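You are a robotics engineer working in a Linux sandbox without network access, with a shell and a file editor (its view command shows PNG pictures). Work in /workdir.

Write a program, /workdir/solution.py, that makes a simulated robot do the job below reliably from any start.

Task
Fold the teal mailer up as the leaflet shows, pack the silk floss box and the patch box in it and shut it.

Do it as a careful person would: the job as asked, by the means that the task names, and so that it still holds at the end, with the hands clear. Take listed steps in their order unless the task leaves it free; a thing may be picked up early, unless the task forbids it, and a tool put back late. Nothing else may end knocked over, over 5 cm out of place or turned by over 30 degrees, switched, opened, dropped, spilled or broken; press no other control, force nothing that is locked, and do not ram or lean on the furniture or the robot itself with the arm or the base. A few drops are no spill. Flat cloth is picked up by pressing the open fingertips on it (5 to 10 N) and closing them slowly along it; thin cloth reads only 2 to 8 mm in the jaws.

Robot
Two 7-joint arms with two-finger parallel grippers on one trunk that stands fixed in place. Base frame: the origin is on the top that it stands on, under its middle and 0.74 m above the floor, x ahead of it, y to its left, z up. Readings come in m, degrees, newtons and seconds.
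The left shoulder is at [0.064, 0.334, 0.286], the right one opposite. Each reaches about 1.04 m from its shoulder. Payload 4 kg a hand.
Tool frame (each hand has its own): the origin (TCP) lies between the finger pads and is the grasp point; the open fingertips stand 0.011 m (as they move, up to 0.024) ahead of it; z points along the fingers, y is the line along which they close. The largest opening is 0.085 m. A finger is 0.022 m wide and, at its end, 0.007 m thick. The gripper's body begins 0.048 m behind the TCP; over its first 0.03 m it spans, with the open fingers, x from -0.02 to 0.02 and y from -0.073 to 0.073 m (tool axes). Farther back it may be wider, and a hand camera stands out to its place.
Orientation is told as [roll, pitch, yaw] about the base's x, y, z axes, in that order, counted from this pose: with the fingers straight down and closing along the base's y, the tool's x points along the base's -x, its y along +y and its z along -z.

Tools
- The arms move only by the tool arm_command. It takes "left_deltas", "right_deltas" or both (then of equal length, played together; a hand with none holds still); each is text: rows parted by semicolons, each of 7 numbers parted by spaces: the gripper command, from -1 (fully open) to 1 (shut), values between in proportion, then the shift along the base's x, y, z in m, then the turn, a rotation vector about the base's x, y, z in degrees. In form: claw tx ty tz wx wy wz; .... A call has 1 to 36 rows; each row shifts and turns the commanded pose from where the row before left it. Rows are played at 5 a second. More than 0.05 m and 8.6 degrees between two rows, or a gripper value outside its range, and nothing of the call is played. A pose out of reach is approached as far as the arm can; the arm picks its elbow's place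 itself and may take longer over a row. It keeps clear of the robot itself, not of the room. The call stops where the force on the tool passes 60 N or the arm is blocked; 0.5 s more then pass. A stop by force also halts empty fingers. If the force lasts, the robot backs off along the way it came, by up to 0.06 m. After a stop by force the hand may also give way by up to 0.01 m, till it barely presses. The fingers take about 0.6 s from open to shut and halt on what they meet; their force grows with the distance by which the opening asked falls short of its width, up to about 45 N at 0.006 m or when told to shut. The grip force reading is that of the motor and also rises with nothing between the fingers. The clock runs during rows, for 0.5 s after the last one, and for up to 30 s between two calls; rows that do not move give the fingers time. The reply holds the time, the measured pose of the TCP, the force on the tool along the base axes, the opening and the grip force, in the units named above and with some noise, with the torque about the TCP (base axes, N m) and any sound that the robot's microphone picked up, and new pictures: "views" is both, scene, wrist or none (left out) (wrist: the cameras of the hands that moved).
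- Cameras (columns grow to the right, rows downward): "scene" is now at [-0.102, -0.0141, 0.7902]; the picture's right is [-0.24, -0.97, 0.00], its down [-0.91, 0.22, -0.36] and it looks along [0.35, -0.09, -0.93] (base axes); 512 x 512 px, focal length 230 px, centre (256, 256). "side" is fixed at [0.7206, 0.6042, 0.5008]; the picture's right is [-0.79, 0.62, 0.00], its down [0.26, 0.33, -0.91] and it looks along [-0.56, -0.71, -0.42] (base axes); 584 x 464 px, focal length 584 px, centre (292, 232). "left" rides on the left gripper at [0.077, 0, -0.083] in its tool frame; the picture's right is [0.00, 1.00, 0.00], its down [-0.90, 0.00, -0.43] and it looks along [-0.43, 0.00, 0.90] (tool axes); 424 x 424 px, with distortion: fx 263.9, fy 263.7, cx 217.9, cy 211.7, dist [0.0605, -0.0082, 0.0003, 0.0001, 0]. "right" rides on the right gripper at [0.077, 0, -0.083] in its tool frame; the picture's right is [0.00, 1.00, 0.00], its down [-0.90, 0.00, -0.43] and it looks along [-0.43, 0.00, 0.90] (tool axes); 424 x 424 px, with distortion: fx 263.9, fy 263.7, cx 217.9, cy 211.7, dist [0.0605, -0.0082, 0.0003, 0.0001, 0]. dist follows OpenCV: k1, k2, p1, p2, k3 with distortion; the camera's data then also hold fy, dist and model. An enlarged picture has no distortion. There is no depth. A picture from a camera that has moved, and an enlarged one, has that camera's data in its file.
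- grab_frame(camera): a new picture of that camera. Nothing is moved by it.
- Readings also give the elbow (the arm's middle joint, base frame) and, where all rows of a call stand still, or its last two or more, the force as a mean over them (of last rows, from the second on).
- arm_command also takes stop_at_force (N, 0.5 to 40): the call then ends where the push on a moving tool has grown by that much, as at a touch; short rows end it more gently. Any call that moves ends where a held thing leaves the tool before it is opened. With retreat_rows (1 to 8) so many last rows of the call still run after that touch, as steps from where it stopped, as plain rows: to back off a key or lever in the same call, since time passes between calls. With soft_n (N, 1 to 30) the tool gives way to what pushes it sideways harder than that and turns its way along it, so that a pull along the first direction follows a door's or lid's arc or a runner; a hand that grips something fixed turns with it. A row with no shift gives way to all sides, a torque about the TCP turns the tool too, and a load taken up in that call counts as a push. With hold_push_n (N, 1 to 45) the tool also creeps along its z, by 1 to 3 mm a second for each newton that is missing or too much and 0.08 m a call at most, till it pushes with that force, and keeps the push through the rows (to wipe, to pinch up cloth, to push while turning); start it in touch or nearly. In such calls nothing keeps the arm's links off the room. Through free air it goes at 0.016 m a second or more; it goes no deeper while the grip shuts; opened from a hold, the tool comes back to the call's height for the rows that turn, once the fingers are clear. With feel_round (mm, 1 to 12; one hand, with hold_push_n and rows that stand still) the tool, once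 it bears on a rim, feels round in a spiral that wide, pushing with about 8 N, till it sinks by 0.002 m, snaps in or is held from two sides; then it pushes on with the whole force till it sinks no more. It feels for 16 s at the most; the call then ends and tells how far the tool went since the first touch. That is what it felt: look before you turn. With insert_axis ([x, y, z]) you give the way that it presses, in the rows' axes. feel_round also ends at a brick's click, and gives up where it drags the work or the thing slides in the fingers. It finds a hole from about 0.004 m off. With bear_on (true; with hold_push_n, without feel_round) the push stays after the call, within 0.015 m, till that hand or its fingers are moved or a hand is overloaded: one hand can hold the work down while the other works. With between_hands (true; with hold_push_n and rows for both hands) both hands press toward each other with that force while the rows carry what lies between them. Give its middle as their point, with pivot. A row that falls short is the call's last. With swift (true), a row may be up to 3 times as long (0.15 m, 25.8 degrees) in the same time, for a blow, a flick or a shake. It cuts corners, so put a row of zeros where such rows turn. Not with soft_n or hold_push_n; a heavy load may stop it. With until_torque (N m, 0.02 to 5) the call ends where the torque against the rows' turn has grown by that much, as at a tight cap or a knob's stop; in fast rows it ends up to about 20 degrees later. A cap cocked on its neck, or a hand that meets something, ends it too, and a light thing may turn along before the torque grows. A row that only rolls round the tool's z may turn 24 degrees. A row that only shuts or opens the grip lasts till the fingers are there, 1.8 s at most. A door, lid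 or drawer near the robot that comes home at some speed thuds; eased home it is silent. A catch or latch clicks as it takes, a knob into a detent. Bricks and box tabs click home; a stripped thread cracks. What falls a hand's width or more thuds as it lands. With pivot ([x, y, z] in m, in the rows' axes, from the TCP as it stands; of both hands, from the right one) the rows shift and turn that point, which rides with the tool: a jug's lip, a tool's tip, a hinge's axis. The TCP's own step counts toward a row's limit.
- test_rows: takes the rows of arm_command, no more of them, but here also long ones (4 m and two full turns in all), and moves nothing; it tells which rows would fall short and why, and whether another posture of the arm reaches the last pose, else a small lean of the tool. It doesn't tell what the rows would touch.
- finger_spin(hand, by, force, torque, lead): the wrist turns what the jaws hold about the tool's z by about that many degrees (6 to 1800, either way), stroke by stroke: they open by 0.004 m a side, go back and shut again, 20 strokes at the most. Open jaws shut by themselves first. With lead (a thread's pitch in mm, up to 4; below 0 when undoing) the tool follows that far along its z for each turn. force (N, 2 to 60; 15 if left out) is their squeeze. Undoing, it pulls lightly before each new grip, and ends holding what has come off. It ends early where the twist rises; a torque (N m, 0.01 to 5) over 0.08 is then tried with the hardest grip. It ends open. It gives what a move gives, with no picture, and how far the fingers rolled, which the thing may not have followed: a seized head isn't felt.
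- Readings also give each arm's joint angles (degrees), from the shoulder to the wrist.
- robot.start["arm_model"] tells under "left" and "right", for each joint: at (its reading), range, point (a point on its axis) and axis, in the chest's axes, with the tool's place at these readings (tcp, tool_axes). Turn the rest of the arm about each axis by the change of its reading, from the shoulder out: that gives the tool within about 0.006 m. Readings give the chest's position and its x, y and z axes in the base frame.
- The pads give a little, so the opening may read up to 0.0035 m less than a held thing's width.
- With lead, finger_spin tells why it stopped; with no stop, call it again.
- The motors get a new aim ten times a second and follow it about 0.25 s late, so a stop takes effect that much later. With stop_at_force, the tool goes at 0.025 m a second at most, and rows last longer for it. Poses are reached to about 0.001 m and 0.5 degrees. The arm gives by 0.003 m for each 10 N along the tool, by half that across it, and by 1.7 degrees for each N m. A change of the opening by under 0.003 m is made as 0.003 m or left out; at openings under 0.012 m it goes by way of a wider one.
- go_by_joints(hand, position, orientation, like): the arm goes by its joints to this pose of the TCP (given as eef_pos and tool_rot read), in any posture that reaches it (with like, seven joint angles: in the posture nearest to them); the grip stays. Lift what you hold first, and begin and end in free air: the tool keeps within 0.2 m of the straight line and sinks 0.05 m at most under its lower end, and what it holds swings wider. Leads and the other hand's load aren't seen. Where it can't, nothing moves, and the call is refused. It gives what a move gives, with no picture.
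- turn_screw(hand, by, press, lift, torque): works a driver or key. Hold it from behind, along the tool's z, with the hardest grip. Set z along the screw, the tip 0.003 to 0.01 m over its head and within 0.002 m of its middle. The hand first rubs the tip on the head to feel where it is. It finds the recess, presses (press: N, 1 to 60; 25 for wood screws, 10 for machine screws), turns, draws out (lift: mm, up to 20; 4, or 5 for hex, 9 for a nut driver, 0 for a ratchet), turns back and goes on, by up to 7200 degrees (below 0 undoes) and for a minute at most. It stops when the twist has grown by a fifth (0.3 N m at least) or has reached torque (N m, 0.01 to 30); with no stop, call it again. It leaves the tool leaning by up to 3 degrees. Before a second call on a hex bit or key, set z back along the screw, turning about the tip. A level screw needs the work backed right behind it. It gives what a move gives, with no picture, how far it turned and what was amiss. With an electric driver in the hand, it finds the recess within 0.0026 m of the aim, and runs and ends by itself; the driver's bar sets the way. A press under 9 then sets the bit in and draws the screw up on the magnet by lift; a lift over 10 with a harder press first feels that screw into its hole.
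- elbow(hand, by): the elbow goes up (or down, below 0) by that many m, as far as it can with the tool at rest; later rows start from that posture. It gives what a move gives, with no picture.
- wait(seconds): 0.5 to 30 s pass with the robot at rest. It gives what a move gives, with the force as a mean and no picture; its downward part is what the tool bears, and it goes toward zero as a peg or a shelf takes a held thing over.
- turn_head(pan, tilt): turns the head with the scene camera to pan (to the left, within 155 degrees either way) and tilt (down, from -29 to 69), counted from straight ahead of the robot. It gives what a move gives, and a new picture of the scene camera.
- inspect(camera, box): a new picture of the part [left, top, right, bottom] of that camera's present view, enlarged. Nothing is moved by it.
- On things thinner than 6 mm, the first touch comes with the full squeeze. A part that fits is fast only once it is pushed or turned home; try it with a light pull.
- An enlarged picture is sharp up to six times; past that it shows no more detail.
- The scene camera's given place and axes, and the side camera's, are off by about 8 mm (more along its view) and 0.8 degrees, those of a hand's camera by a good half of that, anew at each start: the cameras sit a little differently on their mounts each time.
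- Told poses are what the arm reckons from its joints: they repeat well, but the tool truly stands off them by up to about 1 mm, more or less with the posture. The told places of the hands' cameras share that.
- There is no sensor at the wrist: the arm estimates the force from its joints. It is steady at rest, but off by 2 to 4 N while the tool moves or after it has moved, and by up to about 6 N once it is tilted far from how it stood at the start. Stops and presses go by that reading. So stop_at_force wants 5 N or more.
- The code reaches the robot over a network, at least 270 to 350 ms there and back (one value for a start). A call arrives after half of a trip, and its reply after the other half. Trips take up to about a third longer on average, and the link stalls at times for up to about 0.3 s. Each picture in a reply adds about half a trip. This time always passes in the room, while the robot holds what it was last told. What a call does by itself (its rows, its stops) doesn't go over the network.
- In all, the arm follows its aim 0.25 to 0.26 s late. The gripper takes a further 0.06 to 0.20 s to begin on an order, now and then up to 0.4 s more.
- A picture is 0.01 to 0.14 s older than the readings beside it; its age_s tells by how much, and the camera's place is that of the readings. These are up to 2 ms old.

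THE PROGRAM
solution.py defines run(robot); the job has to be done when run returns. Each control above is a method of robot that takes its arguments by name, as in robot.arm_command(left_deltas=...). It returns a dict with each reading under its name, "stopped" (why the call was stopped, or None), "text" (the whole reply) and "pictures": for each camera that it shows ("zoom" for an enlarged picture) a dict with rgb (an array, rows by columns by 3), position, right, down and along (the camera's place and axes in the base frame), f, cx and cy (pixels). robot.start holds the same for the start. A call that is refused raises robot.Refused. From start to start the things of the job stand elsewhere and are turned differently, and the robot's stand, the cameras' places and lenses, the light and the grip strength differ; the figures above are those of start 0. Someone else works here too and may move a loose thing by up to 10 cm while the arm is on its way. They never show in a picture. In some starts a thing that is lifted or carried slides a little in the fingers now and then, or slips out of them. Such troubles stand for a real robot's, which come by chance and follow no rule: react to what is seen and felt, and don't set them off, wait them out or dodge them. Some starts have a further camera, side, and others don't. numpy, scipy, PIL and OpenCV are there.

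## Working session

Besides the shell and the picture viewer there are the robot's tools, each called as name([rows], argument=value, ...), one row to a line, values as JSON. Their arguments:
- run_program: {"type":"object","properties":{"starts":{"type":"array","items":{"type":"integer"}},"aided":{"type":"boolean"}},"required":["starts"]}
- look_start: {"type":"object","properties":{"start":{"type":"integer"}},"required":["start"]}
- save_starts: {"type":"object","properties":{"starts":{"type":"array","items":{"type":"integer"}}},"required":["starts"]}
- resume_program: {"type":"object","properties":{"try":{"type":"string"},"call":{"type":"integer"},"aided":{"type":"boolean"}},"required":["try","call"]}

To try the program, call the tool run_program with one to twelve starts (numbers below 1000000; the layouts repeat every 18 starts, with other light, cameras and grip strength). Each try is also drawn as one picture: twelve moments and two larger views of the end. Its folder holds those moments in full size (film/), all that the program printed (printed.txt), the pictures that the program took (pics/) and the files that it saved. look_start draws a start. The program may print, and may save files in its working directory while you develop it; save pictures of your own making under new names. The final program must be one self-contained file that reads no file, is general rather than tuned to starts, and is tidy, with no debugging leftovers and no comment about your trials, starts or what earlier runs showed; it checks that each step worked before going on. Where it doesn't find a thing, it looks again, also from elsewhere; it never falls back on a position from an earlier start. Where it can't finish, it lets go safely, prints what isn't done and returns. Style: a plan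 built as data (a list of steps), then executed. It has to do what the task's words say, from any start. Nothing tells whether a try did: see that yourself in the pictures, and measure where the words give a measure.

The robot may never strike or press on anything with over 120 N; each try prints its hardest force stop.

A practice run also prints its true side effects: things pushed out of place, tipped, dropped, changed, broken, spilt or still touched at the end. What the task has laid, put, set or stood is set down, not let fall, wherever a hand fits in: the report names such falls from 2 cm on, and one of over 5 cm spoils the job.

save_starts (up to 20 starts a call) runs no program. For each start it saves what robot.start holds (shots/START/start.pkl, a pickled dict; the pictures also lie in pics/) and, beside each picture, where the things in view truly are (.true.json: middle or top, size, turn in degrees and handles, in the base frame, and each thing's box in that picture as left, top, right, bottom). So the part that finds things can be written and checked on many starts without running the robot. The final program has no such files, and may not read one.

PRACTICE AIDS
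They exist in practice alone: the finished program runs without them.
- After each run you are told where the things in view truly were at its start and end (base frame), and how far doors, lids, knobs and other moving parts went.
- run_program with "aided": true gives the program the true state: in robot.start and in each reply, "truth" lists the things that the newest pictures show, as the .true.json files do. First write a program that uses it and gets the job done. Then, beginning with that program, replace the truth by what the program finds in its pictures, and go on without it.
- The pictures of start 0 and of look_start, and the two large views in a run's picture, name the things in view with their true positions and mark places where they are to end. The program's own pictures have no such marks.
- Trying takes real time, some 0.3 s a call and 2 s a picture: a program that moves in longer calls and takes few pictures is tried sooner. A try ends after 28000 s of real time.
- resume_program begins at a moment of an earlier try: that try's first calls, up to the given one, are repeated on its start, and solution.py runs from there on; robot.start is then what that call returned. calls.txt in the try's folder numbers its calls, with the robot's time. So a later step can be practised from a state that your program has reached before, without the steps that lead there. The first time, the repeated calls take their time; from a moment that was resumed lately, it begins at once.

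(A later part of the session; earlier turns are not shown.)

```bash
cd /workdir && cat src/d_fit.py src/d_sight.py
```

```text
# ---------------------------------------------------------------- fitting drawings to pictures

def tealness(rgb):
    """About 0.45 on the mailer, 0 on grey things and -0.4 on wood."""
    r, g, b = cv2.split(np.float32(rgb))
    return (np.minimum(g, b) - r) / (g + 10)


def ramp(values, low, high):
    return np.uint8(255 * np.clip((values - low) / (high - low), 0, 1))


def covered(view, spheres, margin=0.008):
    """The pixels in which these spheres appear."""
    size = len(view.rgb)
    grid = (np.arange(0, size, 4) + 1.5)
    pixels = np.dstack(np.meshgrid(grid, grid))
    rays = np.dstack([(pixels - view.centre) / view.f, np.ones(pixels.shape[:2])]) @ view.axes
    toward, radii = spheres[:, :3] - view.position, spheres[:, 3] + margin
    outside = norm(toward) > radii + 0.02
    grazing = np.sqrt(norm(toward[outside]) ** 2 - radii[outside] ** 2)
    hits = (rays / norm(rays)[..., None] @ toward[outside].T > grazing).any(-1)
    return cv2.resize(np.uint8(hits), (size, size), interpolation=cv2.INTER_NEAREST) > 0


def behind_robot(view):
    """The pixels in which the robot, which is grey or dark, may be hiding something."""
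    brightness = view.rgb.max(-1)
    return covered(view, view.robot) & (
        (abs(tealness(view.rgb)) < 0.25) | (brightness < 0.45 * np.percentile(brightness, 80)))


def raster(view, points):
    """Pixel places in sixteenths, as OpenCV's drawing takes them."""
    return np.int32(np.clip(16 * project(view, points), -1e5, 1e5))


class Evidence:
    """Where a picture shows a thing's colour, and where something else may be hiding it."""

    def __init__(self, view, seen, hidden, target):
        self.view, self.seen, self.hidden = view, seen, np.uint8(hidden)
        self.pixel = 1000 * max(norm(target - view.position), 0.15) / view.f     # in millimetres
        self.shrunk = [seen]
        for _ in range(6):
            self.shrunk.append(cv2.pyrDown(self.shrunk[-1]))

    def misfit(self, drawing, blur):
        """Blurred differences of a drawing; their squares add up to an area in square mm."""
        level = int(np.clip(np.round(np.log2(1700 * blur / self.pixel)), 1, 6))
        image = cv2.copyTo(self.seen, self.hidden, drawing)
        for _ in range(level):
            image = cv2.pyrDown(image)
        return (np.float32(image) - self.shrunk[level]).ravel() * (self.pixel * 2 ** level / 255)


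def misfit_of(evidences, drawings, blur):
    return np.concatenate([evidence.misfit(drawing, blur)
                           for evidence, drawing in zip(evidences, drawings)])


def borne_out(evidences, drawings):
    """The share of the drawings, where nothing hides them, that has the colour in the pictures."""
    seen = visible = 0.0
    for evidence, drawing in zip(evidences, drawings):
        inside = (drawing > 0) & (evidence.hidden == 0)
        visible += inside.sum() * evidence.pixel ** 2
        seen += (evidence.seen[inside] > 127).sum() * evidence.pixel ** 2
    return seen / (visible + 1)


def descend(misfit, values, per_metre, blurs, free=None):
    """Gauss-Newton steps on misfit(values, blur), from coarse to fine.

    `per_metre` tells how much each value has to change to shift the drawing by a metre."""
    values = np.array(values, float)
    for blur in blurs:
        nudges = np.diag(0.7 * blur * np.asarray(per_metre))[slice(None) if free is None else free]
        now = misfit(values, blur)
        for _ in range(6):
            slopes = np.array([misfit(values + nudge, blur) - misfit(values - nudge, blur)
                               for nudge in nudges]) / 2
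            curvature = (slopes @ slopes.T).astype(float)
            step = -np.linalg.solve(curvature + 0.01 * np.diag(np.diag(curvature) + 1), slopes @ now)
            tried = [values + share * np.clip(step, -4, 4) @ nudges for share in (0.4, 1, 2)]
            best = min(((misfit(v, blur), v) for v in tried), key=lambda entry: entry[0] @ entry[0])
            if best[0] @ best[0] >= now @ now:
                break
            now, values = best
            if abs(step).max() < 0.25:
                break
    return values


# ---------------------------------------------------------------- seeing the mailer

def cut_edges():
    """Short pieces of the card's cut edges: their panels' numbers, corners and outward normals."""
    slot = np.array([(1, 1), (1, -1), (-1, -1), (-1, 1)]) * SLOT_SIZE / 2
    pieces = [(0, [(s * SLOT_X + 0.7 * x, y, CARD) for x, y in slot], UP) for s in SIDES]
    for number, (name, panel) in enumerate(PANELS.items()):
        creases = [other for other in PANELS.values() if other.parent == name]
        creases += [panel] * (panel.parent is not None)
        winding = np.sign(cv2.contourArea(np.float32(panel.outline[:, :2]), oriented=True))
        for a, b in zip(panel.outline, np.roll(panel.outline, -1, 0)):
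            if not any(abs(([a, b] - other.crease) @ other.outward).max() < 1e-5 for other in creases):
                ends = np.linspace(a, b, int(norm(b - a) / 0.009) + 2)
                pieces += [(number, [p - CARD / 2 * UP, q - CARD / 2 * UP, q + CARD / 2 * UP,
                                     p + CARD / 2 * UP], winding * unit(cross(b - a, UP)))
                           for p, q in zip(ends, ends[1:])]
    return map(np.array, zip(*pieces))


def panel_map():
    """Which panel each square millimetre of the flat blank belongs to, from -0.3 m on."""
    numbers = np.full((600, 600), -1, np.int32)
    for number, panel in enumerate(PANELS.values()):
        cv2.fillPoly(numbers, [np.int32(1000 * panel.outline[:, :2] + 300)], number)
    return numbers


EDGE_PANELS, EDGE_CORNERS, EDGE_NORMALS = cut_edges()
PANEL_MAP = panel_map()
CREASES = list(PANELS)[1:]
# How far the farthest card that a crease moves is from it, about.
LEVERS = np.array([{"back": 0.14, "lid": 0.11, "outer": 0.09}.get(
    name if isinstance(name, str) else name[0], 0.045) for name in CREASES])


def draw_mailer(views, mailer):
    """Per view, a picture of where the mailer is teal: on its faces, but not on its cut edges."""
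    R, t = map(np.array, zip(*(mailer.placings[name] for name in PANELS)))
    faces = [(panel.outline + side * CARD / 2 * UP) @ R[i].T + t[i]
             for i, panel in enumerate(PANELS.values()) for side in SIDES]
    corners = EDGE_CORNERS @ R[EDGE_PANELS].transpose(0, 2, 1) + t[EDGE_PANELS, None]
    normals = np.einsum("nij,nj->ni", R[EDGE_PANELS], EDGE_NORMALS)
    middles, numbers = corners.mean(1) + 0.001 * normals, np.arange(len(PANELS))[:, None]
    ends = np.cumsum([len(face) for face in faces])[:-1]
    for view in views:
        image = np.zeros(view.rgb.shape[:2], np.uint8)
        for face in np.split(raster(view, np.vstack(faces)), ends):
            cv2.fillPoly(image, [face], 255, shift=4)
        facing = ((view.position - middles) * normals).sum(1) > 0
        eye, spots = ((points - t[:, None]) @ R for points in (view.position, middles[facing]))
        share = (eye[..., 2] - CARD / 2) / (eye[..., 2] - spots[..., 2] + 1e-9)
        crossings = np.int32(np.clip(1000 * (eye + share[..., None] * (spots - eye)) + 300, 0, 599))
        behind = ((PANEL_MAP[crossings[..., 1], crossings[..., 0]] == numbers)
                  & (share > 0) & (share < 0.998)).any(0)
        yield cv2.fillPoly(cv2.erode(image, None), list(raster(view, corners[facing][~behind])), 0,
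                           shift=4)


def mailer_evidence(view, mailer, boxes=()):
    teal = tealness(view.rgb)
    hidden = (behind_robot(view) | covered(view, joined(*map(box_spheres, boxes)))) & (teal < 0.25)
    return Evidence(view, ramp(teal, 0.1, 0.3), hidden, mailer.middle)


def mailer_values(mailer):
    return np.r_[mailer.middle[:2], mailer.yaw, [mailer.folds[name] for name in CREASES]]


def mailer_of(values):
    return Mailer([*values[:2], 0], values[2], dict(zip(CREASES, values[3:])))


MAILER_PER_METRE = np.r_[1, 1, np.degrees(1 / np.r_[0.12, LEVERS])]
PLACE = [0, 1, 2]


def search_mailer(view, guess):
    """The place at which the mailer, folded as guessed, best covers the teal in a scene picture."""
    top = view._replace(rgb=np.zeros((400, 400, 3)), axes=np.array([-Y, -X, -UP]), f=160,
                        centre=np.array([200.0, 240.0]))
    spread = np.array([(x, y, 0) for x in (0, 0.3) for y in (-0.3, 0.3)])
    warp = cv2.getPerspectiveTransform(*(np.float32(project(v, spread)) for v in (view, top)))
    evidence = mailer_evidence(view, guess)
    votes = cv2.warpPerspective(np.float32(evidence.seen / 255 - 0.5) * (1 - evidence.hidden),
                                warp, (400, 400))
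    middle, best = project(top, guess.middle).astype(int), []
    for yaw in range(0, 360, 10):
        drawing, = draw_mailer([top._replace(centre=top.centre - middle + 70)],
                               guess.moved(guess.middle, yaw))
        scores = cv2.filter2D(votes, -1, np.float32(drawing[:141, :141]), borderType=cv2.BORDER_CONSTANT)
        _, score, _, peak = cv2.minMaxLoc(scores)
        shift = (peak - middle) @ top.axes[:2] * top.position[2] / top.f
        best.append((score, guess.moved(guess.middle + shift, yaw)))
    return max(best, key=lambda entry: entry[0])[1]


def fit_place(evidences, mailer, blurs):
    views = [evidence.view for evidence in evidences]
    return mailer_of(descend(
        lambda values, blur: misfit_of(evidences, draw_mailer(views, mailer_of(values)), blur),
        mailer_values(mailer), MAILER_PER_METRE, blurs, PLACE))


def fit_folds(evidences, guess):
    """Fit place and folds; a fold that the pictures do not show stays as guessed."""
    views, expected = [evidence.view for evidence in evidences], mailer_values(guess)

    def misfit(values, blur):
        doubt = np.float32(4 * np.arcsinh((values - expected)[3:] / 8))
        return np.r_[misfit_of(evidences, draw_mailer(views, mailer_of(values)), blur), doubt]

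    values = descend(misfit, expected, MAILER_PER_METRE, (0.005,))
    for _ in range(3):
        before = values
        for i, nudge in enumerate(np.eye(len(values))[3:], 3):
            values = min([values] + [values + (angle - values[i]) * nudge
                                     for angle in range(-48, 175, 9)],
                         key=lambda values: norm(misfit(values, 0.004)))
        if abs(values - before).max() < 6:
            break
        values = descend(misfit, values, MAILER_PER_METRE, (0.005,))
    return mailer_of(descend(misfit, values, MAILER_PER_METRE, (0.0025,)))


def find_place(views, guess, boxes=(), least=0.85):
    """The mailer, folded as guessed, where the pictures show it near the guess; or None."""
    evidences = [mailer_evidence(view, guess, boxes) for view in views]
    mailer = fit_place(evidences, guess, (0.016, 0.005))
    return mailer if borne_out(evidences, draw_mailer(views, mailer)) > least else None


def track_mailer(views, guess, boxes, least):
    """The mailer's place and folds, or None if the pictures do not bear them out."""
    evidences = [mailer_evidence(view, guess, boxes) for view in views]
    mailer = fit_folds(evidences, fit_place(evidences, guess, (0.02, 0.008)))
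    print('   borne',round(borne_out(evidences, draw_mailer(views, mailer)),3)) if borne_out(evidences, draw_mailer(views, mailer))<0.945 else 0 #DBG
    return mailer if borne_out(evidences, draw_mailer(views, mailer)) > least else None


def calibrate(views, blank):
    """The blank's place and the cameras' errors that make all views of it agree."""
    evidences = [mailer_evidence(view, blank) for view in views]
    usual = np.concatenate([np.repeat([0.008, 0.8], 3) * (1 if camera == "scene" else 0.55)
                            for camera in CAMERAS])

    def unpack(values):
        return blank.moved([*values[:2], 0], values[2]), dict(zip(CAMERAS, values[3:].reshape(-1, 6)))

    def misfit(values, blur):
        mailer, errors = unpack(values)
        drawings = draw_mailer([corrected(view, errors[view.camera]) for view in views], mailer)
        return np.r_[misfit_of(evidences, drawings, blur), np.float32(3 * values[3:] / usual)]

    per_metre = np.r_[MAILER_PER_METRE[:3], np.tile([1, 1, 3, 120, 120, 400], len(CAMERAS))]
    return unpack(descend(misfit, np.r_[mailer_values(blank)[:3], 0 * usual], per_metre,
                          (0.012, 0.005, 0.002, 0.002)))
```

```bash
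cd /workdir && cat src/d_things.py src/l_job.py src/m_plan.py
```

```text
# ---------------------------------------------------------------- seeing the boxes and the table

def colours(rgb):
    """Hue (0 is red, 1 yellow), saturation and brightness, counted from those of the table's wood."""
    r, g, b = cv2.split(np.float32(rgb))
    fullness = r - np.minimum(g, b)
    hue, saturation = (g - b) / (abs(fullness) + 3), fullness / (r + 10)
    wood = (saturation > 0.27) & (saturation < 0.56) & (hue > 0.3) & (hue < 0.67)
    return [values - np.median(np.r_[values[wood], usual])
            for values, usual in ((hue, 0.54), (saturation, 0.4), (np.log(r + 5), 5))]


def box_patches(name, rgb):
    """Outlines of the patches in a box's colour: pink, or yellower and fuller than the wood."""
    hue, saturation, _ = colours(rgb)
    mask = ((hue < -0.7) & (saturation > -0.15) if name == "patch box"
            else (hue > 0.085) & (saturation > 0.06))
    kernel = np.ones((3, 3))
    mask = cv2.morphologyEx(cv2.morphologyEx(np.uint8(mask), cv2.MORPH_CLOSE, kernel),
                            cv2.MORPH_OPEN, kernel)
    contours = cv2.findContours(mask, cv2.RETR_EXTERNAL, cv2.CHAIN_APPROX_SIMPLE)[0]
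    return [cv2.convexHull(contour)[:, 0] for contour in contours if cv2.contourArea(contour) > 40]


def on_level(view, pixels, height):
    """Where the rays through these pixels come down to a height."""
    rays = np.c_[(pixels - view.centre) / view.f, np.ones(len(pixels))] @ view.axes
    return view.position + rays * (height - view.position[2]) / np.minimum(rays[:, 2:], -0.01)


def box_guesses(name, views, support):
    """Where a box would lie on a support of that height, for each patch of about its size."""
    length, width, height = size = BOX_SIZES[name]
    guesses = []
    for view in views:
        for patch in box_patches(name, view.rgb):
            top = on_level(view, patch, support + height)
            (x, y), sides, angle = cv2.minAreaRect(np.float32(top[:, :2]))
            middle = np.array([x, y, support + height / 2])
            if (0.25 < np.prod(sides) / (length * width) < 2.5 and -0.1 < x < 0.6 and abs(y) < 0.95
                    and all(norm(middle - other.middle) > 0.03 for other in guesses)):
                guesses.append(Box(middle, turn((angle + 90 * (sides[0] < sides[1])) * UP), size))
    return guesses


def draw_box(views, box):
    corners = box_corners(box)
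    for view in views:
        ahead = (corners - view.position) @ view.axes[2] > 0.03
        yield cv2.fillConvexPoly(np.zeros(view.rgb.shape[:2], np.uint8),
                                 cv2.convexHull(raster(view, corners)), 255 * int(ahead.all()), shift=4)


def fit_box(name, views, guess, free, turns=(LEVEL,)):
    """The box fitted to the pictures, and how well it and its colour overlap there.

    `free` picks from its shifts along its own three axes and its turns about them;
    the fit is begun from each of the `turns`."""
    evidences = []
    for view, drawing in zip(views, draw_box(views, guess)):
        seen = np.zeros_like(drawing)
        for patch in box_patches(name, view.rgb):
            if (cv2.fillConvexPoly(np.zeros_like(drawing), patch, 255) & drawing).any():
                cv2.fillConvexPoly(seen, patch, 255)
        teal = cv2.dilate(np.uint8(tealness(view.rgb) > 0.25), np.ones((5, 5))) > 0
        evidences.append(Evidence(view, seen, (behind_robot(view) | teal) & (seen == 0), guess.middle))

    def box_of(values):
        return Box(guess.middle + guess.axes @ values[:3], guess.axes @ turn(values[3:]), guess.size)

    def misfit(values, blur):
        return misfit_of(evidences, draw_box(views, box_of(values)), blur)

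    values = min((descend(misfit, np.r_[LEVEL, begin], np.repeat([1, 1400], 3),
                          (0.012, 0.004, 0.0015), free) for begin in turns),
                 key=lambda values: norm(misfit(values, 0.0015)))
    area = sum(evidence.seen.sum() / 255 * evidence.pixel ** 2 for evidence in evidences)
    return box_of(values), 1 - norm(misfit(values, 0.0015)) ** 2 / (area + 1)


def spot_box(name, views, mailer, support):
    """The box as the pictures show it, or None; `support` is the level in the mailer.

    If it is not plainly lying there or on the table, it may be leaning on the mailer."""
    fits = [fit_box(name, views, guess, [0, 1, 5], (LEVEL, 90 * UP))
            for level in (0, support) for guess in box_guesses(name, views, level)
            if mailer.surrounds(guess.middle, 0.012) == (level > 0)]
    if len(views) > 1 and all(overlap < 0.95 for _, overlap in fits):
        for guess in box_guesses(name, views, 0.03):
            if mailer.surrounds(guess.middle, -0.06):
                box, overlap = fit_box(name, views, guess, None, (LEVEL, 50 * X, -50 * X, 90 * UP))
                fits.append((box, overlap - 0.04))
    print('   fits',name,[(b.middle.round(3),round(b.axes[2,2],2),round(o,2)) for b,o in fits]) if len(fits)!=1 or fits[0][1]<0.85 else 0 #DBG
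    box, overlap = max(fits, key=lambda entry: entry[1], default=(None, 0))
    return box if overlap > 0.8 else None


def find_table(view):
    """The outline of the wooden top, and a wall that leans back wherever a thing stands ahead."""
    cell = 0.005
    xs, ys = np.arange(-0.3, 0.8, cell), np.arange(-1.1, 1.1, cell)
    pixels = np.float32(project(view, np.dstack([*np.meshgrid(xs, ys), np.zeros((len(ys), len(xs)))])))
    hue, saturation, brightness = colours(view.rgb)
    wood = (abs(hue) < 0.13) & (abs(saturation) < 0.11) & (brightness > -0.5)
    grey = (saturation < -0.17) & (tealness(view.rgb) < 0.15) & ~covered(view, view.robot, 0.015)
    wood, grey = (cv2.morphologyEx(cv2.remap(np.uint8(mask), pixels, None, cv2.INTER_NEAREST),
                                   cv2.MORPH_OPEN, np.ones((4, 4)))
                  for mask in (wood, grey))
    parts = cv2.connectedComponents(wood)[1]
    near = np.isin(parts, parts[:, abs(xs - 0.15) < 0.1]) & (wood > 0)
    outline = cv2.convexHull(cv2.findNonZero(np.uint8(near)))
    top = cv2.erode(cv2.fillConvexPoly(np.zeros_like(wood), outline, 1), np.ones((9, 9)))
    taken = ((grey & top) * (xs > 0.27) > 0)[::4]
    feet = [(xs[row.argmax()], y) for y, row in zip(ys[::4], taken) if row.any()]
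    return np.float32(outline * cell + [xs[0], ys[0]]), joined(
        *(rod((x + 0.02, y, 0), (x + 0.115, y, 0.26), 0.022)[::2] for x, y in feet if x < 0.5))


# ---------------------------------------------------------------- keeping track of the work

class Job:
    """The robot, and what it knows of the mailer and the boxes."""

    def __init__(self, robot):
        self.rig = Rig(robot)
        self.eyes = Eyes(self.rig)
        self.mailer, self.boxes = None, {}
        self.unsure = set()         # boxes that were handled since they were last seen
        self.packed = set()         # boxes that were last seen in their place in the mailer

    def things(self, without=None):
        return joined(*([self.mailer.spheres()] if self.mailer else []),
                      *(box_spheres(box) for name, box in self.boxes.items() if name != without))

    def fill_level(self, without=None):
        return CARD + sum(BOX_SIZES[name][2] for name in self.packed - {without})

    def expect(self, folds):
        self.mailer = self.mailer.folded(folds)

    def send_hands(self, where):
        for side in sorted(HANDS, key=lambda side: -self.rig.arms[side].pose.p[2]):
            self.rig.go(side, getattr(self.rig.arms[side], where), self.things())

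    def mailer_views(self, cameras=CAMERAS):
        corners = np.vstack(list(self.mailer.outlines().values()))
        around = np.vstack([corners + 0.03 * way for way in (X, -X, Y, -Y, UP)])
        return [self.eyes.snapshot(camera, around) for camera in cameras]

    def search_views(self):
        """Ever more pictures of the table, from ever more places."""
        yield [self.eyes.snapshot(camera) for camera in CAMERAS]
        for where in ("parked", "watching"):
            self.send_hands(where)
            yield [self.eyes.snapshot(camera) for camera in CAMERAS]
        for side, arm in self.rig.arms.items():
            for x, y, aim in ((0.3, 0.55, 0.45), (0.12, 0.7, 0.45), (0.2, 0.7, 0.75)):
                eye = np.array([x, arm.sign * y, 0.36])
                self.rig.go(side, looking(eye, [0.13, arm.sign * aim, 0], X), self.things())
                yield [self.eyes.snapshot(side)]

    def find_blank(self):
        for views in itertools.islice(self.search_views(), 3):
            self.mailer = find_place(views[:1], search_mailer(views[0], Mailer(0.15 * X, 0)))
            if self.mailer:
                return views
        raise Failure("the mailer is nowhere to be seen")

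    def calibration_views(self):
        """The blank, seen by each hand from two sides with the camera turned far round."""
        rig, views, target = self.rig, [], self.mailer.at(*BALANCE)
        for side, arm in rig.arms.items():
            for x, y, z, roll in ((0.30, -0.12, 0.34, -110), (0.24, 0.04, 0.38, 110)):
                eye = np.array([x, 0.7 * target[1] + arm.sign * y, z])
                poses = (looking(eye, target, heading(arm.sign * (45 + share * roll)))
                         for share in (1, 0.8, 0.6, 0.4))
                for pose in poses:
                    if rig.fits(side, [pose], room=0.03, alone=True):
                        rig.go(side, pose, self.things())
                        views += self.mailer_views([side])
                        break
            rig.go(side, arm.watching, self.things())
        return views + self.mailer_views()

    def survey(self):
        """Find table, blank and boxes, and learn from the blank how the cameras truly sit."""
        for side, arm in self.rig.arms.items():
            x, y, z = arm.pose.p
            self.rig.move(side, [arm.pose._replace(p=np.array([min(x, 0.32), y, max(z, 0.33)]))])
        self.send_hands("parked")
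        overviews = self.find_blank()
        self.note_table(overviews[0])
        self.mailer, self.eyes.errors = calibrate(self.calibration_views(), self.mailer)
        overviews = [corrected(view, self.eyes.errors[view.camera]) for view in overviews]
        self.note_table(overviews[0])
        for name in BOX_SIZES:
            self.find_box(name, overviews)

    def note_table(self, view):
        self.rig.table_outline, standing_ahead = find_table(view)
        self.rig.furniture = joined(UNSEEN, standing_ahead)

    def seek_mailer(self):
        """Look over the whole table for a mailer that is not where it was expected."""
        view = self.eyes.snapshot("scene")
        guess = search_mailer(view, self.mailer)
        self.mailer = find_place([view], guess, self.boxes.values()) or self.mailer

    def look(self):
        """Bring the hands away and see where the mailer stands and how it is folded."""
        for least in (0.935, 0.92, 0.9, 0.88):
            self.send_hands("watching")
            views, guess = self.mailer_views(), self.mailer
            self.mailer = track_mailer(views, guess, self.boxes.values(), least) or guess
            if self.mailer is guess:
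                self.seek_mailer()
            elif self.mailer.is_at(guess, 0.07):
                break
        else:
            raise Failure("the mailer is not to be seen standing on the table")
        for name in sorted(self.unsure):
            self.find_box(name, views)

    def confirm_mailer(self):
        """Just before it is touched, see that the mailer still is where the hands expect it."""
        aside = max(HANDS, key=lambda side: norm(self.rig.arms[side].pose.p - self.mailer.middle))
        seen = find_place(self.mailer_views(["scene", aside]), self.mailer, self.boxes.values(), 0.7)
        if not (seen and seen.is_at(self.mailer, 0.007)):
            self.seek_mailer()
            raise Failure("the mailer has been moved")

    def find_box(self, name, views):
        self.unsure.add(name)
        for views in itertools.chain([views], self.search_views()):
            box = spot_box(name, views, self.mailer, self.fill_level(without=name))
            if box:
                self.boxes[name] = box
                self.unsure.discard(name)
                self.packed.discard(name)
                if is_snug(box, self.mailer):
                    self.packed.add(name)
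                return
        raise Failure(f"the {name} is nowhere to be seen")

    def look_at_held(self, name, side, expected):
        """How far a box has slid along itself in the fingers; None if it sits badly there."""
        seen, overlap = fit_box(name, [self.eyes.snapshot(side)], expected, [0])
        slip = (seen.middle - expected.middle) @ expected.axes[:, 0]
        return slip if overlap > 0.6 and abs(slip) < 0.012 else None

    def look_closely(self, name, side):
        self.find_box(name, [self.eyes.snapshot(side)])


# ---------------------------------------------------------------- the plan

# A step is tried till it is seen to be done; before each try the mailer is brought to a place.
WHERE_IT_IS = None
Step = namedtuple("Step", "what action is_done places tries", defaults=([WHERE_IT_IS], 6))


def folded_to(least, *creases):
    """A check that these creases together are folded at least so far."""
    return lambda job: sum(job.mailer.folds[name] for name in creases) >= least


def ear_steps(s):
    return [Step(f"fold a {ear} in", partial(fold_ear, name=(ear, s)), folded_to(75, (ear, s)),
                 SIDE_PLACES[s]) for ear in ("back ear", "front ear")]


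def side_wall_steps(s):
    """An ear that was pushed out again would jam the side wall, so the ears come first."""
    outer, top, inner = side_folds(s, 0, 0, 0)
    places = SIDE_PLACES[s]
    return [
        *ear_steps(s),
        Step("stand the front wall straight", right_front_wall, folded_to(82, "front"), places),
        Step("stand the back wall straight", right_back_wall, folded_to(84, "back"), places),
        Step("lift an inner wall", partial(lift_inner_wall, s=s), folded_to(11, top, inner), places),
        Step("raise a side wall", partial(crease_strip, s=s), folded_to(105, outer, top, inner), places),
        Step("roll a side wall in and lock it", partial(roll_side_wall, s=s),
             folded_to(255, outer, top, inner), places)]


def choose_place(job):
    """The work can be done in two mirror images; take the one that has room and is nearer."""
    balance = complex(*job.mailer.at(*BALANCE)[:2])
    for pair in zip(BLANK_PLACES[::2], BLANK_PLACES[1::2]):
        for place in sorted(pair, key=partial(distance_left, balance, job.mailer.yaw)):
            if back_wall_has_room(job, place):
                return place
    raise Failure("the table has no room to fold the mailer in")


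def make_plan(blank_place):
    """The steps, in the leaflet's order."""
    s, blank_places = 1 if blank_place.middle[1] < 0 else -1, [WHERE_IT_IS, blank_place]
    either_side = [place for pair in zip(SIDE_PLACES[s], SIDE_PLACES[-s]) for place in pair]
    return [
        *(Step(f"clear the {name} out of the way", partial(clear_away, name=name),
               partial(is_out_of_the_way, name=name)) for name in BOX_SIZES),
        Step("slide the blank within reach of both hands", partial(push_once, goal=blank_place),
             lambda job: back_wall_has_room(job, job.mailer), tries=24),
        Step("lift the tuck flap", lift_tuck, folded_to(12, "tuck"), blank_places),
        Step("swing the lid up", swing_lid_up, folded_to(40, "back"), blank_places),
        Step("crease the back wall", crease_back_wall, folded_to(76, "back"), blank_places),
        Step("lift the front wall", lift_front_wall, folded_to(12, "front"), either_side),
        Step("crease the front wall", crease_front_wall, folded_to(72, "front"), either_side),
        *ear_steps(s), *ear_steps(-s), *side_wall_steps(-s), *side_wall_steps(s),
        *(Step("fold a wing of the lid in", partial(fold_wing, s=t), folded_to(88, ("wing", t)),
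               SIDE_PLACES[t]) for t in (s, -s)),
        Step("crease the tuck flap", crease_tuck, folded_to(45, "tuck"), LID_PLACES[-s]),
        *(Step(f"pack the {name}", partial(pack, name=name), partial(is_packed, name=name),
               LID_PLACES[-s]) for name in BOX_SIZES),
        Step("shut the lid", shut_lid, folded_to(86, "lid"), LID_PLACES[-s])]


def carry_out(job, step):
    """Try a step till it is done.

    After a failed try the mailer is placed more exactly, or elsewhere if the hands lacked room."""
    places = sorted(step.places, key=lambda place: not job.mailer.is_at(place or job.mailer, 0.016))
    for attempt in range(step.tries):
        if step.is_done(job):
            return
        print('==',step.what,job.robot.n) #DBG
        try:
            bring_to(job, places[0] or job.mailer, 0.008 if attempt else 0.016)
            step.action(job)
        except (Failure, job.rig.robot.Refused) as trouble:
            print(f"trouble with the step '{step.what}': {trouble}")
            if isinstance(trouble, NoRoom):
                places = places[1:] + places[:1]
            job.rig.let_go()
        job.look()
        dbg(job,'done') #DBG
    if not step.is_done(job):
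        raise Failure(f"it did not work in {step.tries} tries")


def run(robot):
    job, undone = Job(robot), ["find the mailer and the boxes"]
    try:
        job.survey()
        plan = make_plan(choose_place(job))
        plan = choose(job, plan) #DBG
        for index, step in enumerate(plan):
            undone = [later.what for later in plan[index:]]
            carry_out(job, step)
        print("the mailer is folded, packed and shut")
    except (Failure, robot.Refused) as trouble:
        job.rig.let_go()
        print(f"stopped: {trouble}; not done: {', '.join(undone)}")
```

```bash
cd /workdir && cat src/j_pack.py; cat dev/spy.py
```

```text
# ---------------------------------------------------------------- the two boxes

GRIP_HEIGHT = 0.005         # of the fingertips over the underside of a box that they hold
OPEN_FOR_BOX = 0.078
WORK_WIDTH = 0.31           # the folding takes up the table so far to either side


def grips(box, leans):
    """Ways to take a box by its sides, near one end: the pose, and the way to that end."""
    length, width, height = box.size
    for lean, end, facing in itertools.product(leans, SIDES, SIDES):
        along = end * box.axes[:, 0]
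        spot = box.middle + (0.5 * length - 0.028) * along + (GRIP_HEIGHT - height / 2) * UP
        yield standing(spot, attitude(facing * along, lean * along), width), along


def carried(pose, box, place):
    """The pose in which a hand that took a box in this pose has it at a place."""
    spin = place.axes @ box.axes.T
    return Pose(place.middle + spin @ (pose.p - box.middle), spin @ pose.R, pose.gap)


def held(box, grip, pose):
    """Where a box that was taken in the pose `grip` is with the hand in another pose."""
    spin = pose.R @ grip.R.T
    return Box(pose.p + spin @ (box.middle - grip.p), spin @ box.axes, box.size)


def packing_path(mailer, box, grip, along, way, support):
    """Lower a box into the mailer as far as the walls let the fingers in.

    It is tipped so that its free end comes down on the support, at that height."""
    length, width, height = box.size
    level = turn((azimuth_of(way * mailer.x) - azimuth_of(along)) * UP)
    for tilt in range(15):
        axes = turn(cross(way * mailer.x, UP) * tilt) @ level @ box.axes
        rise = support + 0.001 + length / 2 * sin(tilt) + height / 2 * cos(tilt)
        pose = carried(grip, box, box._replace(middle=mailer.at(0, 0.0005, rise), axes=axes))
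        fingers = tip_of(pose) + finger_points(pose.R, width + 0.008) - mailer.middle
        short = RIM_Z - fingers[abs(fingers @ mailer.y) > HALF_WIDTH - 0.002, 2].min()
        if short <= 0:
            break
    return [shifted(pose, (max(short, 0) + up) * UP - ahead * mailer.y)
            for up, ahead in ((0.17, 0.012), (0.08, 0.014), (0.045, 0.005), (0, 0))]


def packing_options(mailer, box, support):
    for grip, along in grips(box, (12, 0, -12)):
        yield grip, (packing_path(mailer, box, grip, along, way, support) for way in SIDES)


def table_options(box, spots):
    def paths(grip, spot):
        for spin in (0, 45, -45, 90, -90, 135, -135, 180):
            place = box._replace(middle=spot + box.size[2] / 2 * UP, axes=turn(spin * UP) @ box.axes)
            yield [shifted(carried(grip, box, place), up * UP) for up in (0.08, 0.02, 0.0005)]

    for spot in spots:
        for grip, _ in grips(box, (0, -12, 12, -22, 22, -32, 32, 42)):
            yield grip, paths(grip, spot)


def find_carry(job, name, options):
    """The first grip and path to set a box down that one hand can do: (hand, grip, path), or None."""
    rig, box = job.rig, job.boxes[name]
    others, flaps = job.things(without=name), job.mailer.spheres(LID_PARTS[1:])
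    for grip, paths in options:
        reach = [shifted(grip, up * UP)._replace(gap=OPEN_FOR_BOX) for up in (0, 0.08)]
        sides = [side for side in HANDS if rig.fits(side, reach, others, room=0.006, alone=True)]
        for path, side in itertools.product(paths if sides else (), sides):
            if (rig.fits(side, path, room=0.012, alone=True)
                    and rig.fits(side, path, flaps, room=0.003, alone=True)):
                return side, grip, path
    return None


def reach_for(job, name, options):
    """Bring a hand over a box, which is looked at again from there: (hand, grip, path), or None."""
    rig = job.rig
    for _ in range(4):
        box = job.boxes[name]
        found = lies_flat(box, 0) and find_carry(job, name, options(box))
        if not found:
            return None
        side, grip, path = found
        above = shifted(grip, 0.08 * UP)._replace(gap=OPEN_FOR_BOX)
        rig.make_room(side, [above, grip] + path, job.things())
        rig.go(side, above, job.things())
        job.look_closely(name, side)
        seen = job.boxes[name]
        spin = spin_to(box, seen.axes[:, 0])
        if norm(seen.middle - box.middle) < 0.01 and abs(spin) < 8:
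            job.boxes[name] = seen._replace(axes=turn(spin * UP) @ box.axes)
            return side, carried(grip, box, job.boxes[name]), path
    raise Failure(f"the {name} does not stay where it is seen")


def carry(job, name, side, grip, path):
    """Take a box, check that it is held, and set it down at the end of a path."""
    rig, box, others = job.rig, job.boxes[name], job.things(without=name)
    print('box',name,side,grip.R[:,2].round(2),path[-1].R[:,2].round(2),tip_of(path[-1])) #DBG
    squeeze = [pose._replace(gap=grip.gap - 0.007) for pose in (grip, shifted(grip, 0.08 * UP), *path)]

    def move_holding(poses, step):
        rig.move(side, poses, step)
        if abs(rig.measured(side).gap - grip.gap + 0.001) > 0.0035:
            raise Failure(f"the {name} is not in the hand")

    job.unsure.add(name)
    rig.move(side, [pose._replace(gap=OPEN_FOR_BOX) for pose in squeeze[1::-1]], 0.02)
    move_holding(squeeze[:1] * 4, 0.02)
    rig.arms[side].take(box_spheres(box), grip)
    move_holding(squeeze[1:2], 0.02)
    rig.go(side, squeeze[2], others)
    slip = job.look_at_held(name, side, held(box, grip, rig.measured(side)))
    if slip is None:
        rig.go(side, squeeze[1], others)
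        raise Failure(f"the {name} sits badly in the hand")
    place = held(box, grip, path[-1])
    down = [shifted(pose, -flat(slip * place.axes[:, 0])) for pose in squeeze[2:]]
    move_holding(down[1:-1], 0.02)
    rig.move(side, down[-1:], 0.008)
    dbg(job,'down',side) #DBG
    rig.arms[side].take(joined(), grip)
    loose = [pose._replace(gap=grip.gap + 0.008) for pose in reversed(down)]
    rig.move(side, loose[:1] * 2 + loose, 0.02)
    job.boxes[name] = place._replace(axes=turn(azimuth_of(place.axes[:, 0]) * UP))


def slide_box(job, name, middle, spin):
    """Press two fingertips on a box and draw it to a place; one that leans comes down on the way."""
    rig, box = job.rig, job.boxes[name]
    top = box.middle + min(np.divide(box.size, 2 * abs(box.axes[2]) + 1e-6)) * UP
    across = cross(UP, box.axes[:, 0])
    obstacles = joined(job.mailer.spheres(LID_PARTS))
    for lean, side, facing in itertools.product(leans_to_try((10, 20, 32, 42)), HANDS, SIDES):
        first = standing(top, attitude(facing * across, lean), 0.03)
        last = standing(middle + box.size[2] / 2 * UP, turn(spin * UP) @ first.R, 0.03)
        path = [shifted(first, 0.09 * UP), shifted(first, 0.012 * UP), first, last]
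        if can_follow(rig, side, path, obstacles):
            print('slide',name,side,lean.round(),top.round(3),middle.round(3),round(spin)) #DBG
            rig.make_room(side, path, job.things())
            rig.go(side, path[0], job.things())
            job.unsure.add(name)
            rig.move(side, path[1:2])
            rig.play(side, [shifted(pose, -0.003 * UP) for pose in path[2:]], 0.005, stop_at_force=25)
            dbg(job,'slid',side) #DBG
            rig.withdraw(side, 0.09 * UP)
            return
    raise NoRoom(f"no hand can reach the {name}")


def taken_room(job, name):
    """What a box on the table has to keep off."""
    corners = np.vstack(list(job.mailer.outlines().values()))
    return joined(job.things(without=name), np.c_[corners, np.full(len(corners), 0.01)])


def slide_clear(job, name):
    """Slide a box that no hand can take to where it has more room."""
    rig, box = job.rig, job.boxes[name]
    taken = joined(taken_room(job, name), POST, rig.furniture, *(arm.base for arm in rig.arms.values()))
    places = [flat(box.middle) + 0.05 * heading(azimuth) + box.size[2] / 2 * UP
              for azimuth in range(0, 360, 20)]
    slide_box(job, name, max(places, key=lambda place: min(
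        clearance(box_spheres(box._replace(middle=place)), taken), rig.over_table(place) - 0.02)), 0)


def set_aside(job, name, spots):
    """Set a box down at the first of these spots that is free."""
    spots = [spot for spot in spots if job.rig.over_table(spot) > 0.07
             and clearance(np.array([[*spot, 0.075]]), taken_room(job, name)) > 0]
    found = reach_for(job, name, partial(table_options, spots=spots))
    if found:
        carry(job, name, *found)
        job.look_closely(name, found[0])
    else:
        slide_clear(job, name)


def is_out_of_the_way(job, name):
    return abs(box_spheres(job.boxes[name])[:, 1]).min() > WORK_WIDTH


def clear_away(job, name):
    side = np.sign(job.boxes[name].middle[1])
    set_aside(job, name, [np.array([x, s * y, 0]) for x in (0.18, 0.25, 0.05)
                          for y in (0.56, 0.48, 0.68, 0.39, 0.78) for s in (side, -side)])


def is_snug(box, mailer):
    """Whether a box is in the mailer and leaves room for the lid, its wings and its tuck flap."""
    x, y, z = mailer.local(box_corners(box)).T
    return abs(x).max() < 0.063 and y.min() > -0.04 and y.max() < 0.05 and z.max() < 0.048


def is_packed(job, name):
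    return name in job.packed


def pack(job, name):
    """Put a box in the mailer; if no upright hand can take it, it is first brought nearer."""
    mailer, box, support = job.mailer, job.boxes[name], job.fill_level()
    if mailer.surrounds(box.middle):
        slide_box(job, name, mailer.at(0, 0, support + box.size[2] / 2), spin_to(box, mailer.x))
    elif found := reach_for(job, name, partial(packing_options, mailer, support=support)):
        carry(job, name, *found)
    else:
        y = mailer.middle[1]
        set_aside(job, name, [np.array([0.2, y - np.sign(y) * by, 0]) for by in (0.22, 0.3, -0.22)])


import builtins
np.set_printoptions(precision=4, suppress=True, linewidth=200)
_log=open('log.txt','w')
def print(*a): builtins.print(*a,file=_log,flush=True)
TRUE={'front wall':'front','back wall':'back','lid':'lid','tuck flap':'tuck'}
for _s,_n in((1,'right'),(-1,'left')):
    for _a,_b in(('front ear','front ear'),('back ear','back ear'),('outer wall','outer'),('wall top','top'),('inner wall','inner'),('lid wing','wing')): TRUE[_n+' '+_a]=(_b,_s)
def short(k): return k if isinstance(k,str) else ''.join(w[0] for w in k[0].split())+'+-'[k[1]<0]
class Spy:
    """wraps the robot: keeps the truth, logs odd replies"""
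    def __init__(s,robot):
        s._r=robot; s.T={}; s.start=robot.start; s.Refused=robot.Refused; s.seen={}; s.n=0; s.time=0; s.take(robot.start); s.cams=dict(robot.start.get('pictures') or {})
    def take(s,r):
        s.time=r.get('time',s.time)
        for x in r.get('truth') or []: 
            k=x['name'].replace('teal mailer ','')
            if k=='mailer leaflet' and k in s.T and norm(np.subtract(x['centre'],s.T[k]['centre']))>0.002: print('LEAFLET MOVED',s.n,x['centre'])
            s.T[k]=x; s.seen[k]=s.n
    def __getattr__(s,k):
        f=getattr(s._r,k)
        def g(**kw):
            r=f(**kw); s.n+=1; s.take(r)
            if k=='grab_frame': s.cams.update(r['pictures'])
            if k in('arm_command','go_by_joints'):
                ex=[l[:170] for l in r['text'].split('\n') if l and not l.startswith(('left_','right_','time','chest','head')) and 'joints allow' not in l and 'as was asked' not in l]
                if ex: print('   !',s.n,ex)
                for h in HANDS:
                    if h+'_deltas' in kw and h+'_elbow' in r and s.time:
                        a=Arm(s.start,h); R=Rotation.from_euler("xyz",r[h+"_tool_rot"],degrees=True).as_matrix()@POINTING_DOWN
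                        po=a.posture(np.array(r[h+'_eef_pos']),R[:,2]); d=norm(po.elbow-r[h+'_elbow'])
                        if d>ELB[0] and type(s._r).__name__!='Mock': print('   ELBOW',s.n,h,round(d,3),po.elbow.round(2),np.round(r[h+'_elbow'],2),np.round(r[h+'_joint angles']),np.round(r[h+'_eef_pos'],2),R[:,2].round(2),'roll %.0f slack %.0f'%(a.roll(Pose(np.array(r[h+'_eef_pos']),R,0)),po.slack))
            return r
        return g
    def mailer(s):
        m=s.T['teal mailer']
        return Mailer(m['centre'],m['yaw'],{v:s.T[k]['now'] for k,v in TRUE.items() if k in s.T})
    def text(s):
        m=s.T['teal mailer']
        return ' '.join('%s=%.0f%s'%(short(v),s.T[k]['now'],'?'*(s.seen[k]<s.n)) for k,v in TRUE.items() if k in s.T and abs(s.T[k]['now'])>1.5)+' | %s %.0f %s'%(m['centre'],m['yaw'],m['tilt'] or '')
    def zoom(s,cam,p,size=0.3):
        if cam not in s.cams: s.grab_frame(camera=cam)
        c=s.cams[cam]
        d=np.array(p)-c['position']; z=d@c['along']; u=c['cx']+c['f']*(d@c['right'])/z; v=c['cy']+c['f']*(d@c['down'])/z; r=c['f']*size/2/z
        H,W=c['rgb'].shape[:2]
        return s.inspect(camera=cam,box=[int(max(0,u-r)),int(max(0,v-r)),int(min(W,u+r)),int(min(H,v+r))])
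def dbg(job,tag,side=None):
    r=job.rig; e=''
    if side and PEEK[0]=='hand': job.robot.inspect(camera=side,box=[62,100,372,410])
    elif side and PEEK[0]: job.robot.zoom(PEEK[0],job.mailer.at(*PEEK[1]),PEEK[2])
    if side: e='lag %s gap %.4f'%((job.mailer.axes.T@(r.measured(side).p-r.arms[side].pose.p)*1e3).round(1),r.reading[side+'_finger_gap'])
    print('[%d %.0fs] %s:'%(job.robot.n,job.robot.time,tag),(job.robot.text() if job.robot.T else '') if side else seen_text(job.mailer)+' '+diff(job.mailer),e)
ELB=[0.07]
PEEK=[None,(0,0.03,0.04),0.4]
import pickle,time
SPY=[None]; COUNT=[0]; USE=['truth']; RANGE=[None,None,None,None,{}]
def dump(kind,views,**k):
    pickle.dump(dict(kind=kind,views=[tuple(v._replace(rgb=cv2.imencode('.png',v.rgb)[1])) for v in views],T=dict(SPY[0].T),seen={n:SPY[0].n-v for n,v in SPY[0].seen.items()},n=SPY[0].n,**k),open('d%03d_%s.pkl'%(COUNT[0],kind),'wb')); COUNT[0]+=1
def raw(m): return (m.middle,m.yaw,m.folds)
def true_mailer(guess=None,age=4):
    s=SPY[0]; m=s.mailer()
    return Mailer(m.middle,m.yaw,{**(guess.folds if guess else {}),**{v:s.T[k]['now'] for k,v in TRUE.items() if k in s.T and s.seen[k]>s.n-age}})
def true_box(n,age=4):
    s=SPY[0]
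    return Box(np.array(s.T[n]['centre']),turn(s.T[n]['yaw']*UP),BOX_SIZES[n]) if n in s.T and s.seen[n]>s.n-age else None
SEE={k:globals().get(k) for k in('find_place','calibrate','track_mailer','spot_box','fit_box')}
def diff(m):
    s=SPY[0]
    if 'teal mailer' not in s.T: return ''
    t=s.mailer(); return 'err %s %.1f %s'%(((m.middle-t.middle)[:2]*1e3).round(1),wrap(m.yaw-t.yaw),' '.join('%s%+.0f'%(short(v),m.folds[v]-t.folds[v]) for k,v in TRUE.items() if k in s.T and s.seen[k]>s.n-4 and abs(m.folds[v]-t.folds[v])>5.5))
def seen_text(m): return ' '.join('%s=%.0f'%(short(k),v) for k,v in m.folds.items() if abs(v)>4)+' | %s %.0f'%(m.middle[:2].round(3),m.yaw)
def calibrate(views,m):
    dump('cal',views,guess=raw(m)); m,err=SEE['calibrate'](views,m); print('cal',len(views),diff(m),*[np.r_[(e[:3]*1000).round(1),e[3:].round(2)] for e in err.values()]); pickle.dump(err,open('err.pkl','wb')); return m,err
def track_mailer(views,g,boxes,least):
    dump('track',views,guess=raw(g),boxes=[tuple(b) for b in boxes]); m=SEE['track_mailer'](views,g,boxes,least)
    if not m: print('LOST',COUNT[0]-1)
    return m
def fit_box(name,views,g,free,*a):
    b,o=SEE['fit_box'](name,views,g,free,*a)
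    if not a:
        dump('held',views,name=name,box=tuple(g)); t=SPY[0].T.get(name)
        print('   held',COUNT[0]-1,((b.middle-g.middle)@g.axes*1e3).round(1),turn_between(np.eye(3),g.axes.T@b.axes).round(),round(o,2),'true',t and (((t['centre']-g.middle)@g.axes*1e3).round(1),t['tilt'],round(np.degrees(np.arccos(g.axes[2,2])))))
    return b,o
def find_place(views,g,boxes=(),*a):
    m=SEE['find_place'](views,g,boxes,*a)
    if not (m and m.is_at(g,0.004)): dump('place',views,guess=raw(g),boxes=[tuple(b) for b in boxes]); print('PLACE',COUNT[0]-1,g.middle[:2],round(g.yaw),m and (m.middle[:2],round(m.yaw),diff(m)))
    return m
def spot_box(name,views,m,support):
    dump('box',views,name=name,guess=raw(m),support=support); b=SEE['spot_box'](name,views,m,support); t=SPY[0].T.get(name)
    print('   box',COUNT[0]-1,name[0],len(views),b and (b.middle.round(3),t and (((b.middle-t['centre'])*1e3).round(1),round(wrap(2*(azimuth_of(b.axes[:,0])-t['yaw']))/2,1),t['tilt'])))
    return b
_Job=Job
class Job(_Job):
    def __init__(s,robot):
        s.robot=SPY[0]=Spy(robot); _Job.__init__(s,s.robot)
    def survey(s):
        if RANGE[0] is None: _Job.survey(s); pickle.dump((s.rig.table_outline,s.rig.furniture),open('table.pkl','wb')); return dbg(s,'surveyed')
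        s.eyes.errors.update(RANGE[4]); s.mailer=true_mailer(Mailer(LEVEL,0,RANGE[3]),99); s.look(); s.note_table(s.eyes.snapshot('scene'))
        for n in BOX_SIZES: s.find_box(n,[s.eyes.snapshot('scene')])
def choose(job,plan):
    if RANGE[2]: plan=make_plan(BLANK_PLACES[RANGE[2]<0])
    return plan[RANGE[0]:RANGE[1]]
BOXED={'back':90,'tuck':25,'front':90,**{(e,s):90 for e in('front ear','back ear','outer','top','inner') for s in SIDES}}
LEANED={**BOXED,'lid':-38,'tuck':58,('wing',1):100,('wing',-1):100}
def drop(job,name,off,rot=LEVEL):
    """dev: take a box, hold it at `off` (mailer frame) over the mailer, and open"""
    rig=job.rig
    side,grip,path=reach_for(job,name,partial(packing_options,job.mailer,support=job.fill_level())); box=job.boxes[name]; job.unsure.add(name)
    sq=[p._replace(gap=grip.gap-0.007) for p in (grip,shifted(grip,0.08*UP),*path)]
    rig.move(side,[p._replace(gap=OPEN_FOR_BOX) for p in sq[1::-1]],0.02); rig.move(side,sq[:1]*4,0.02); rig.arms[side].take(box_spheres(box),grip); rig.move(side,sq[1:2],0.02)
    rig.go(side,sq[2],job.things(without=name)); b=held(box,grip,sq[2]); b=Box(job.mailer.at(*off),turn(job.mailer.axes@rot)@b.axes,b.size); top=carried(grip,box,b)._replace(gap=sq[2].gap)
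    rig.move(side,[top]); rig.arms[side].take(joined(),grip); rig.move(side,[top._replace(gap=0.07)]*3+[shifted(top,0.05*UP)._replace(gap=0.07)])
    try: job.look()
    finally: state(job,name,'DROP')
def state(job,name,tag):
    t=job.robot.T[name]; m=job.robot.mailer(); b=job.boxes[name]
    print(tag,name,'true',(m.local(t['centre'])*1e3).round(),round(wrap(2*(t['yaw']-m.yaw))/2),'tilt',t['tilt'],'seen',(m.local(b.middle)*1e3).round(),-round(spin_to(b,m.x)),'tilt %.0f'%np.degrees(np.arccos(abs(b.axes[2,2]))),name in job.packed)
def drop_test(robot,*offs):
    job=Job(robot); job.survey(); plan=make_plan(BLANK_PLACES[1])
    for name,step,off in zip(BOX_SIZES,plan[-3:],offs):
        if off: drop(job,name,*off)
        def act(job,f=step.action): f(job); job.look(); state(job,name,'AFTER')
        carry_out(job,step._replace(action=act))
    carry_out(job,plan[-1]); print('END',job.robot.text())
```

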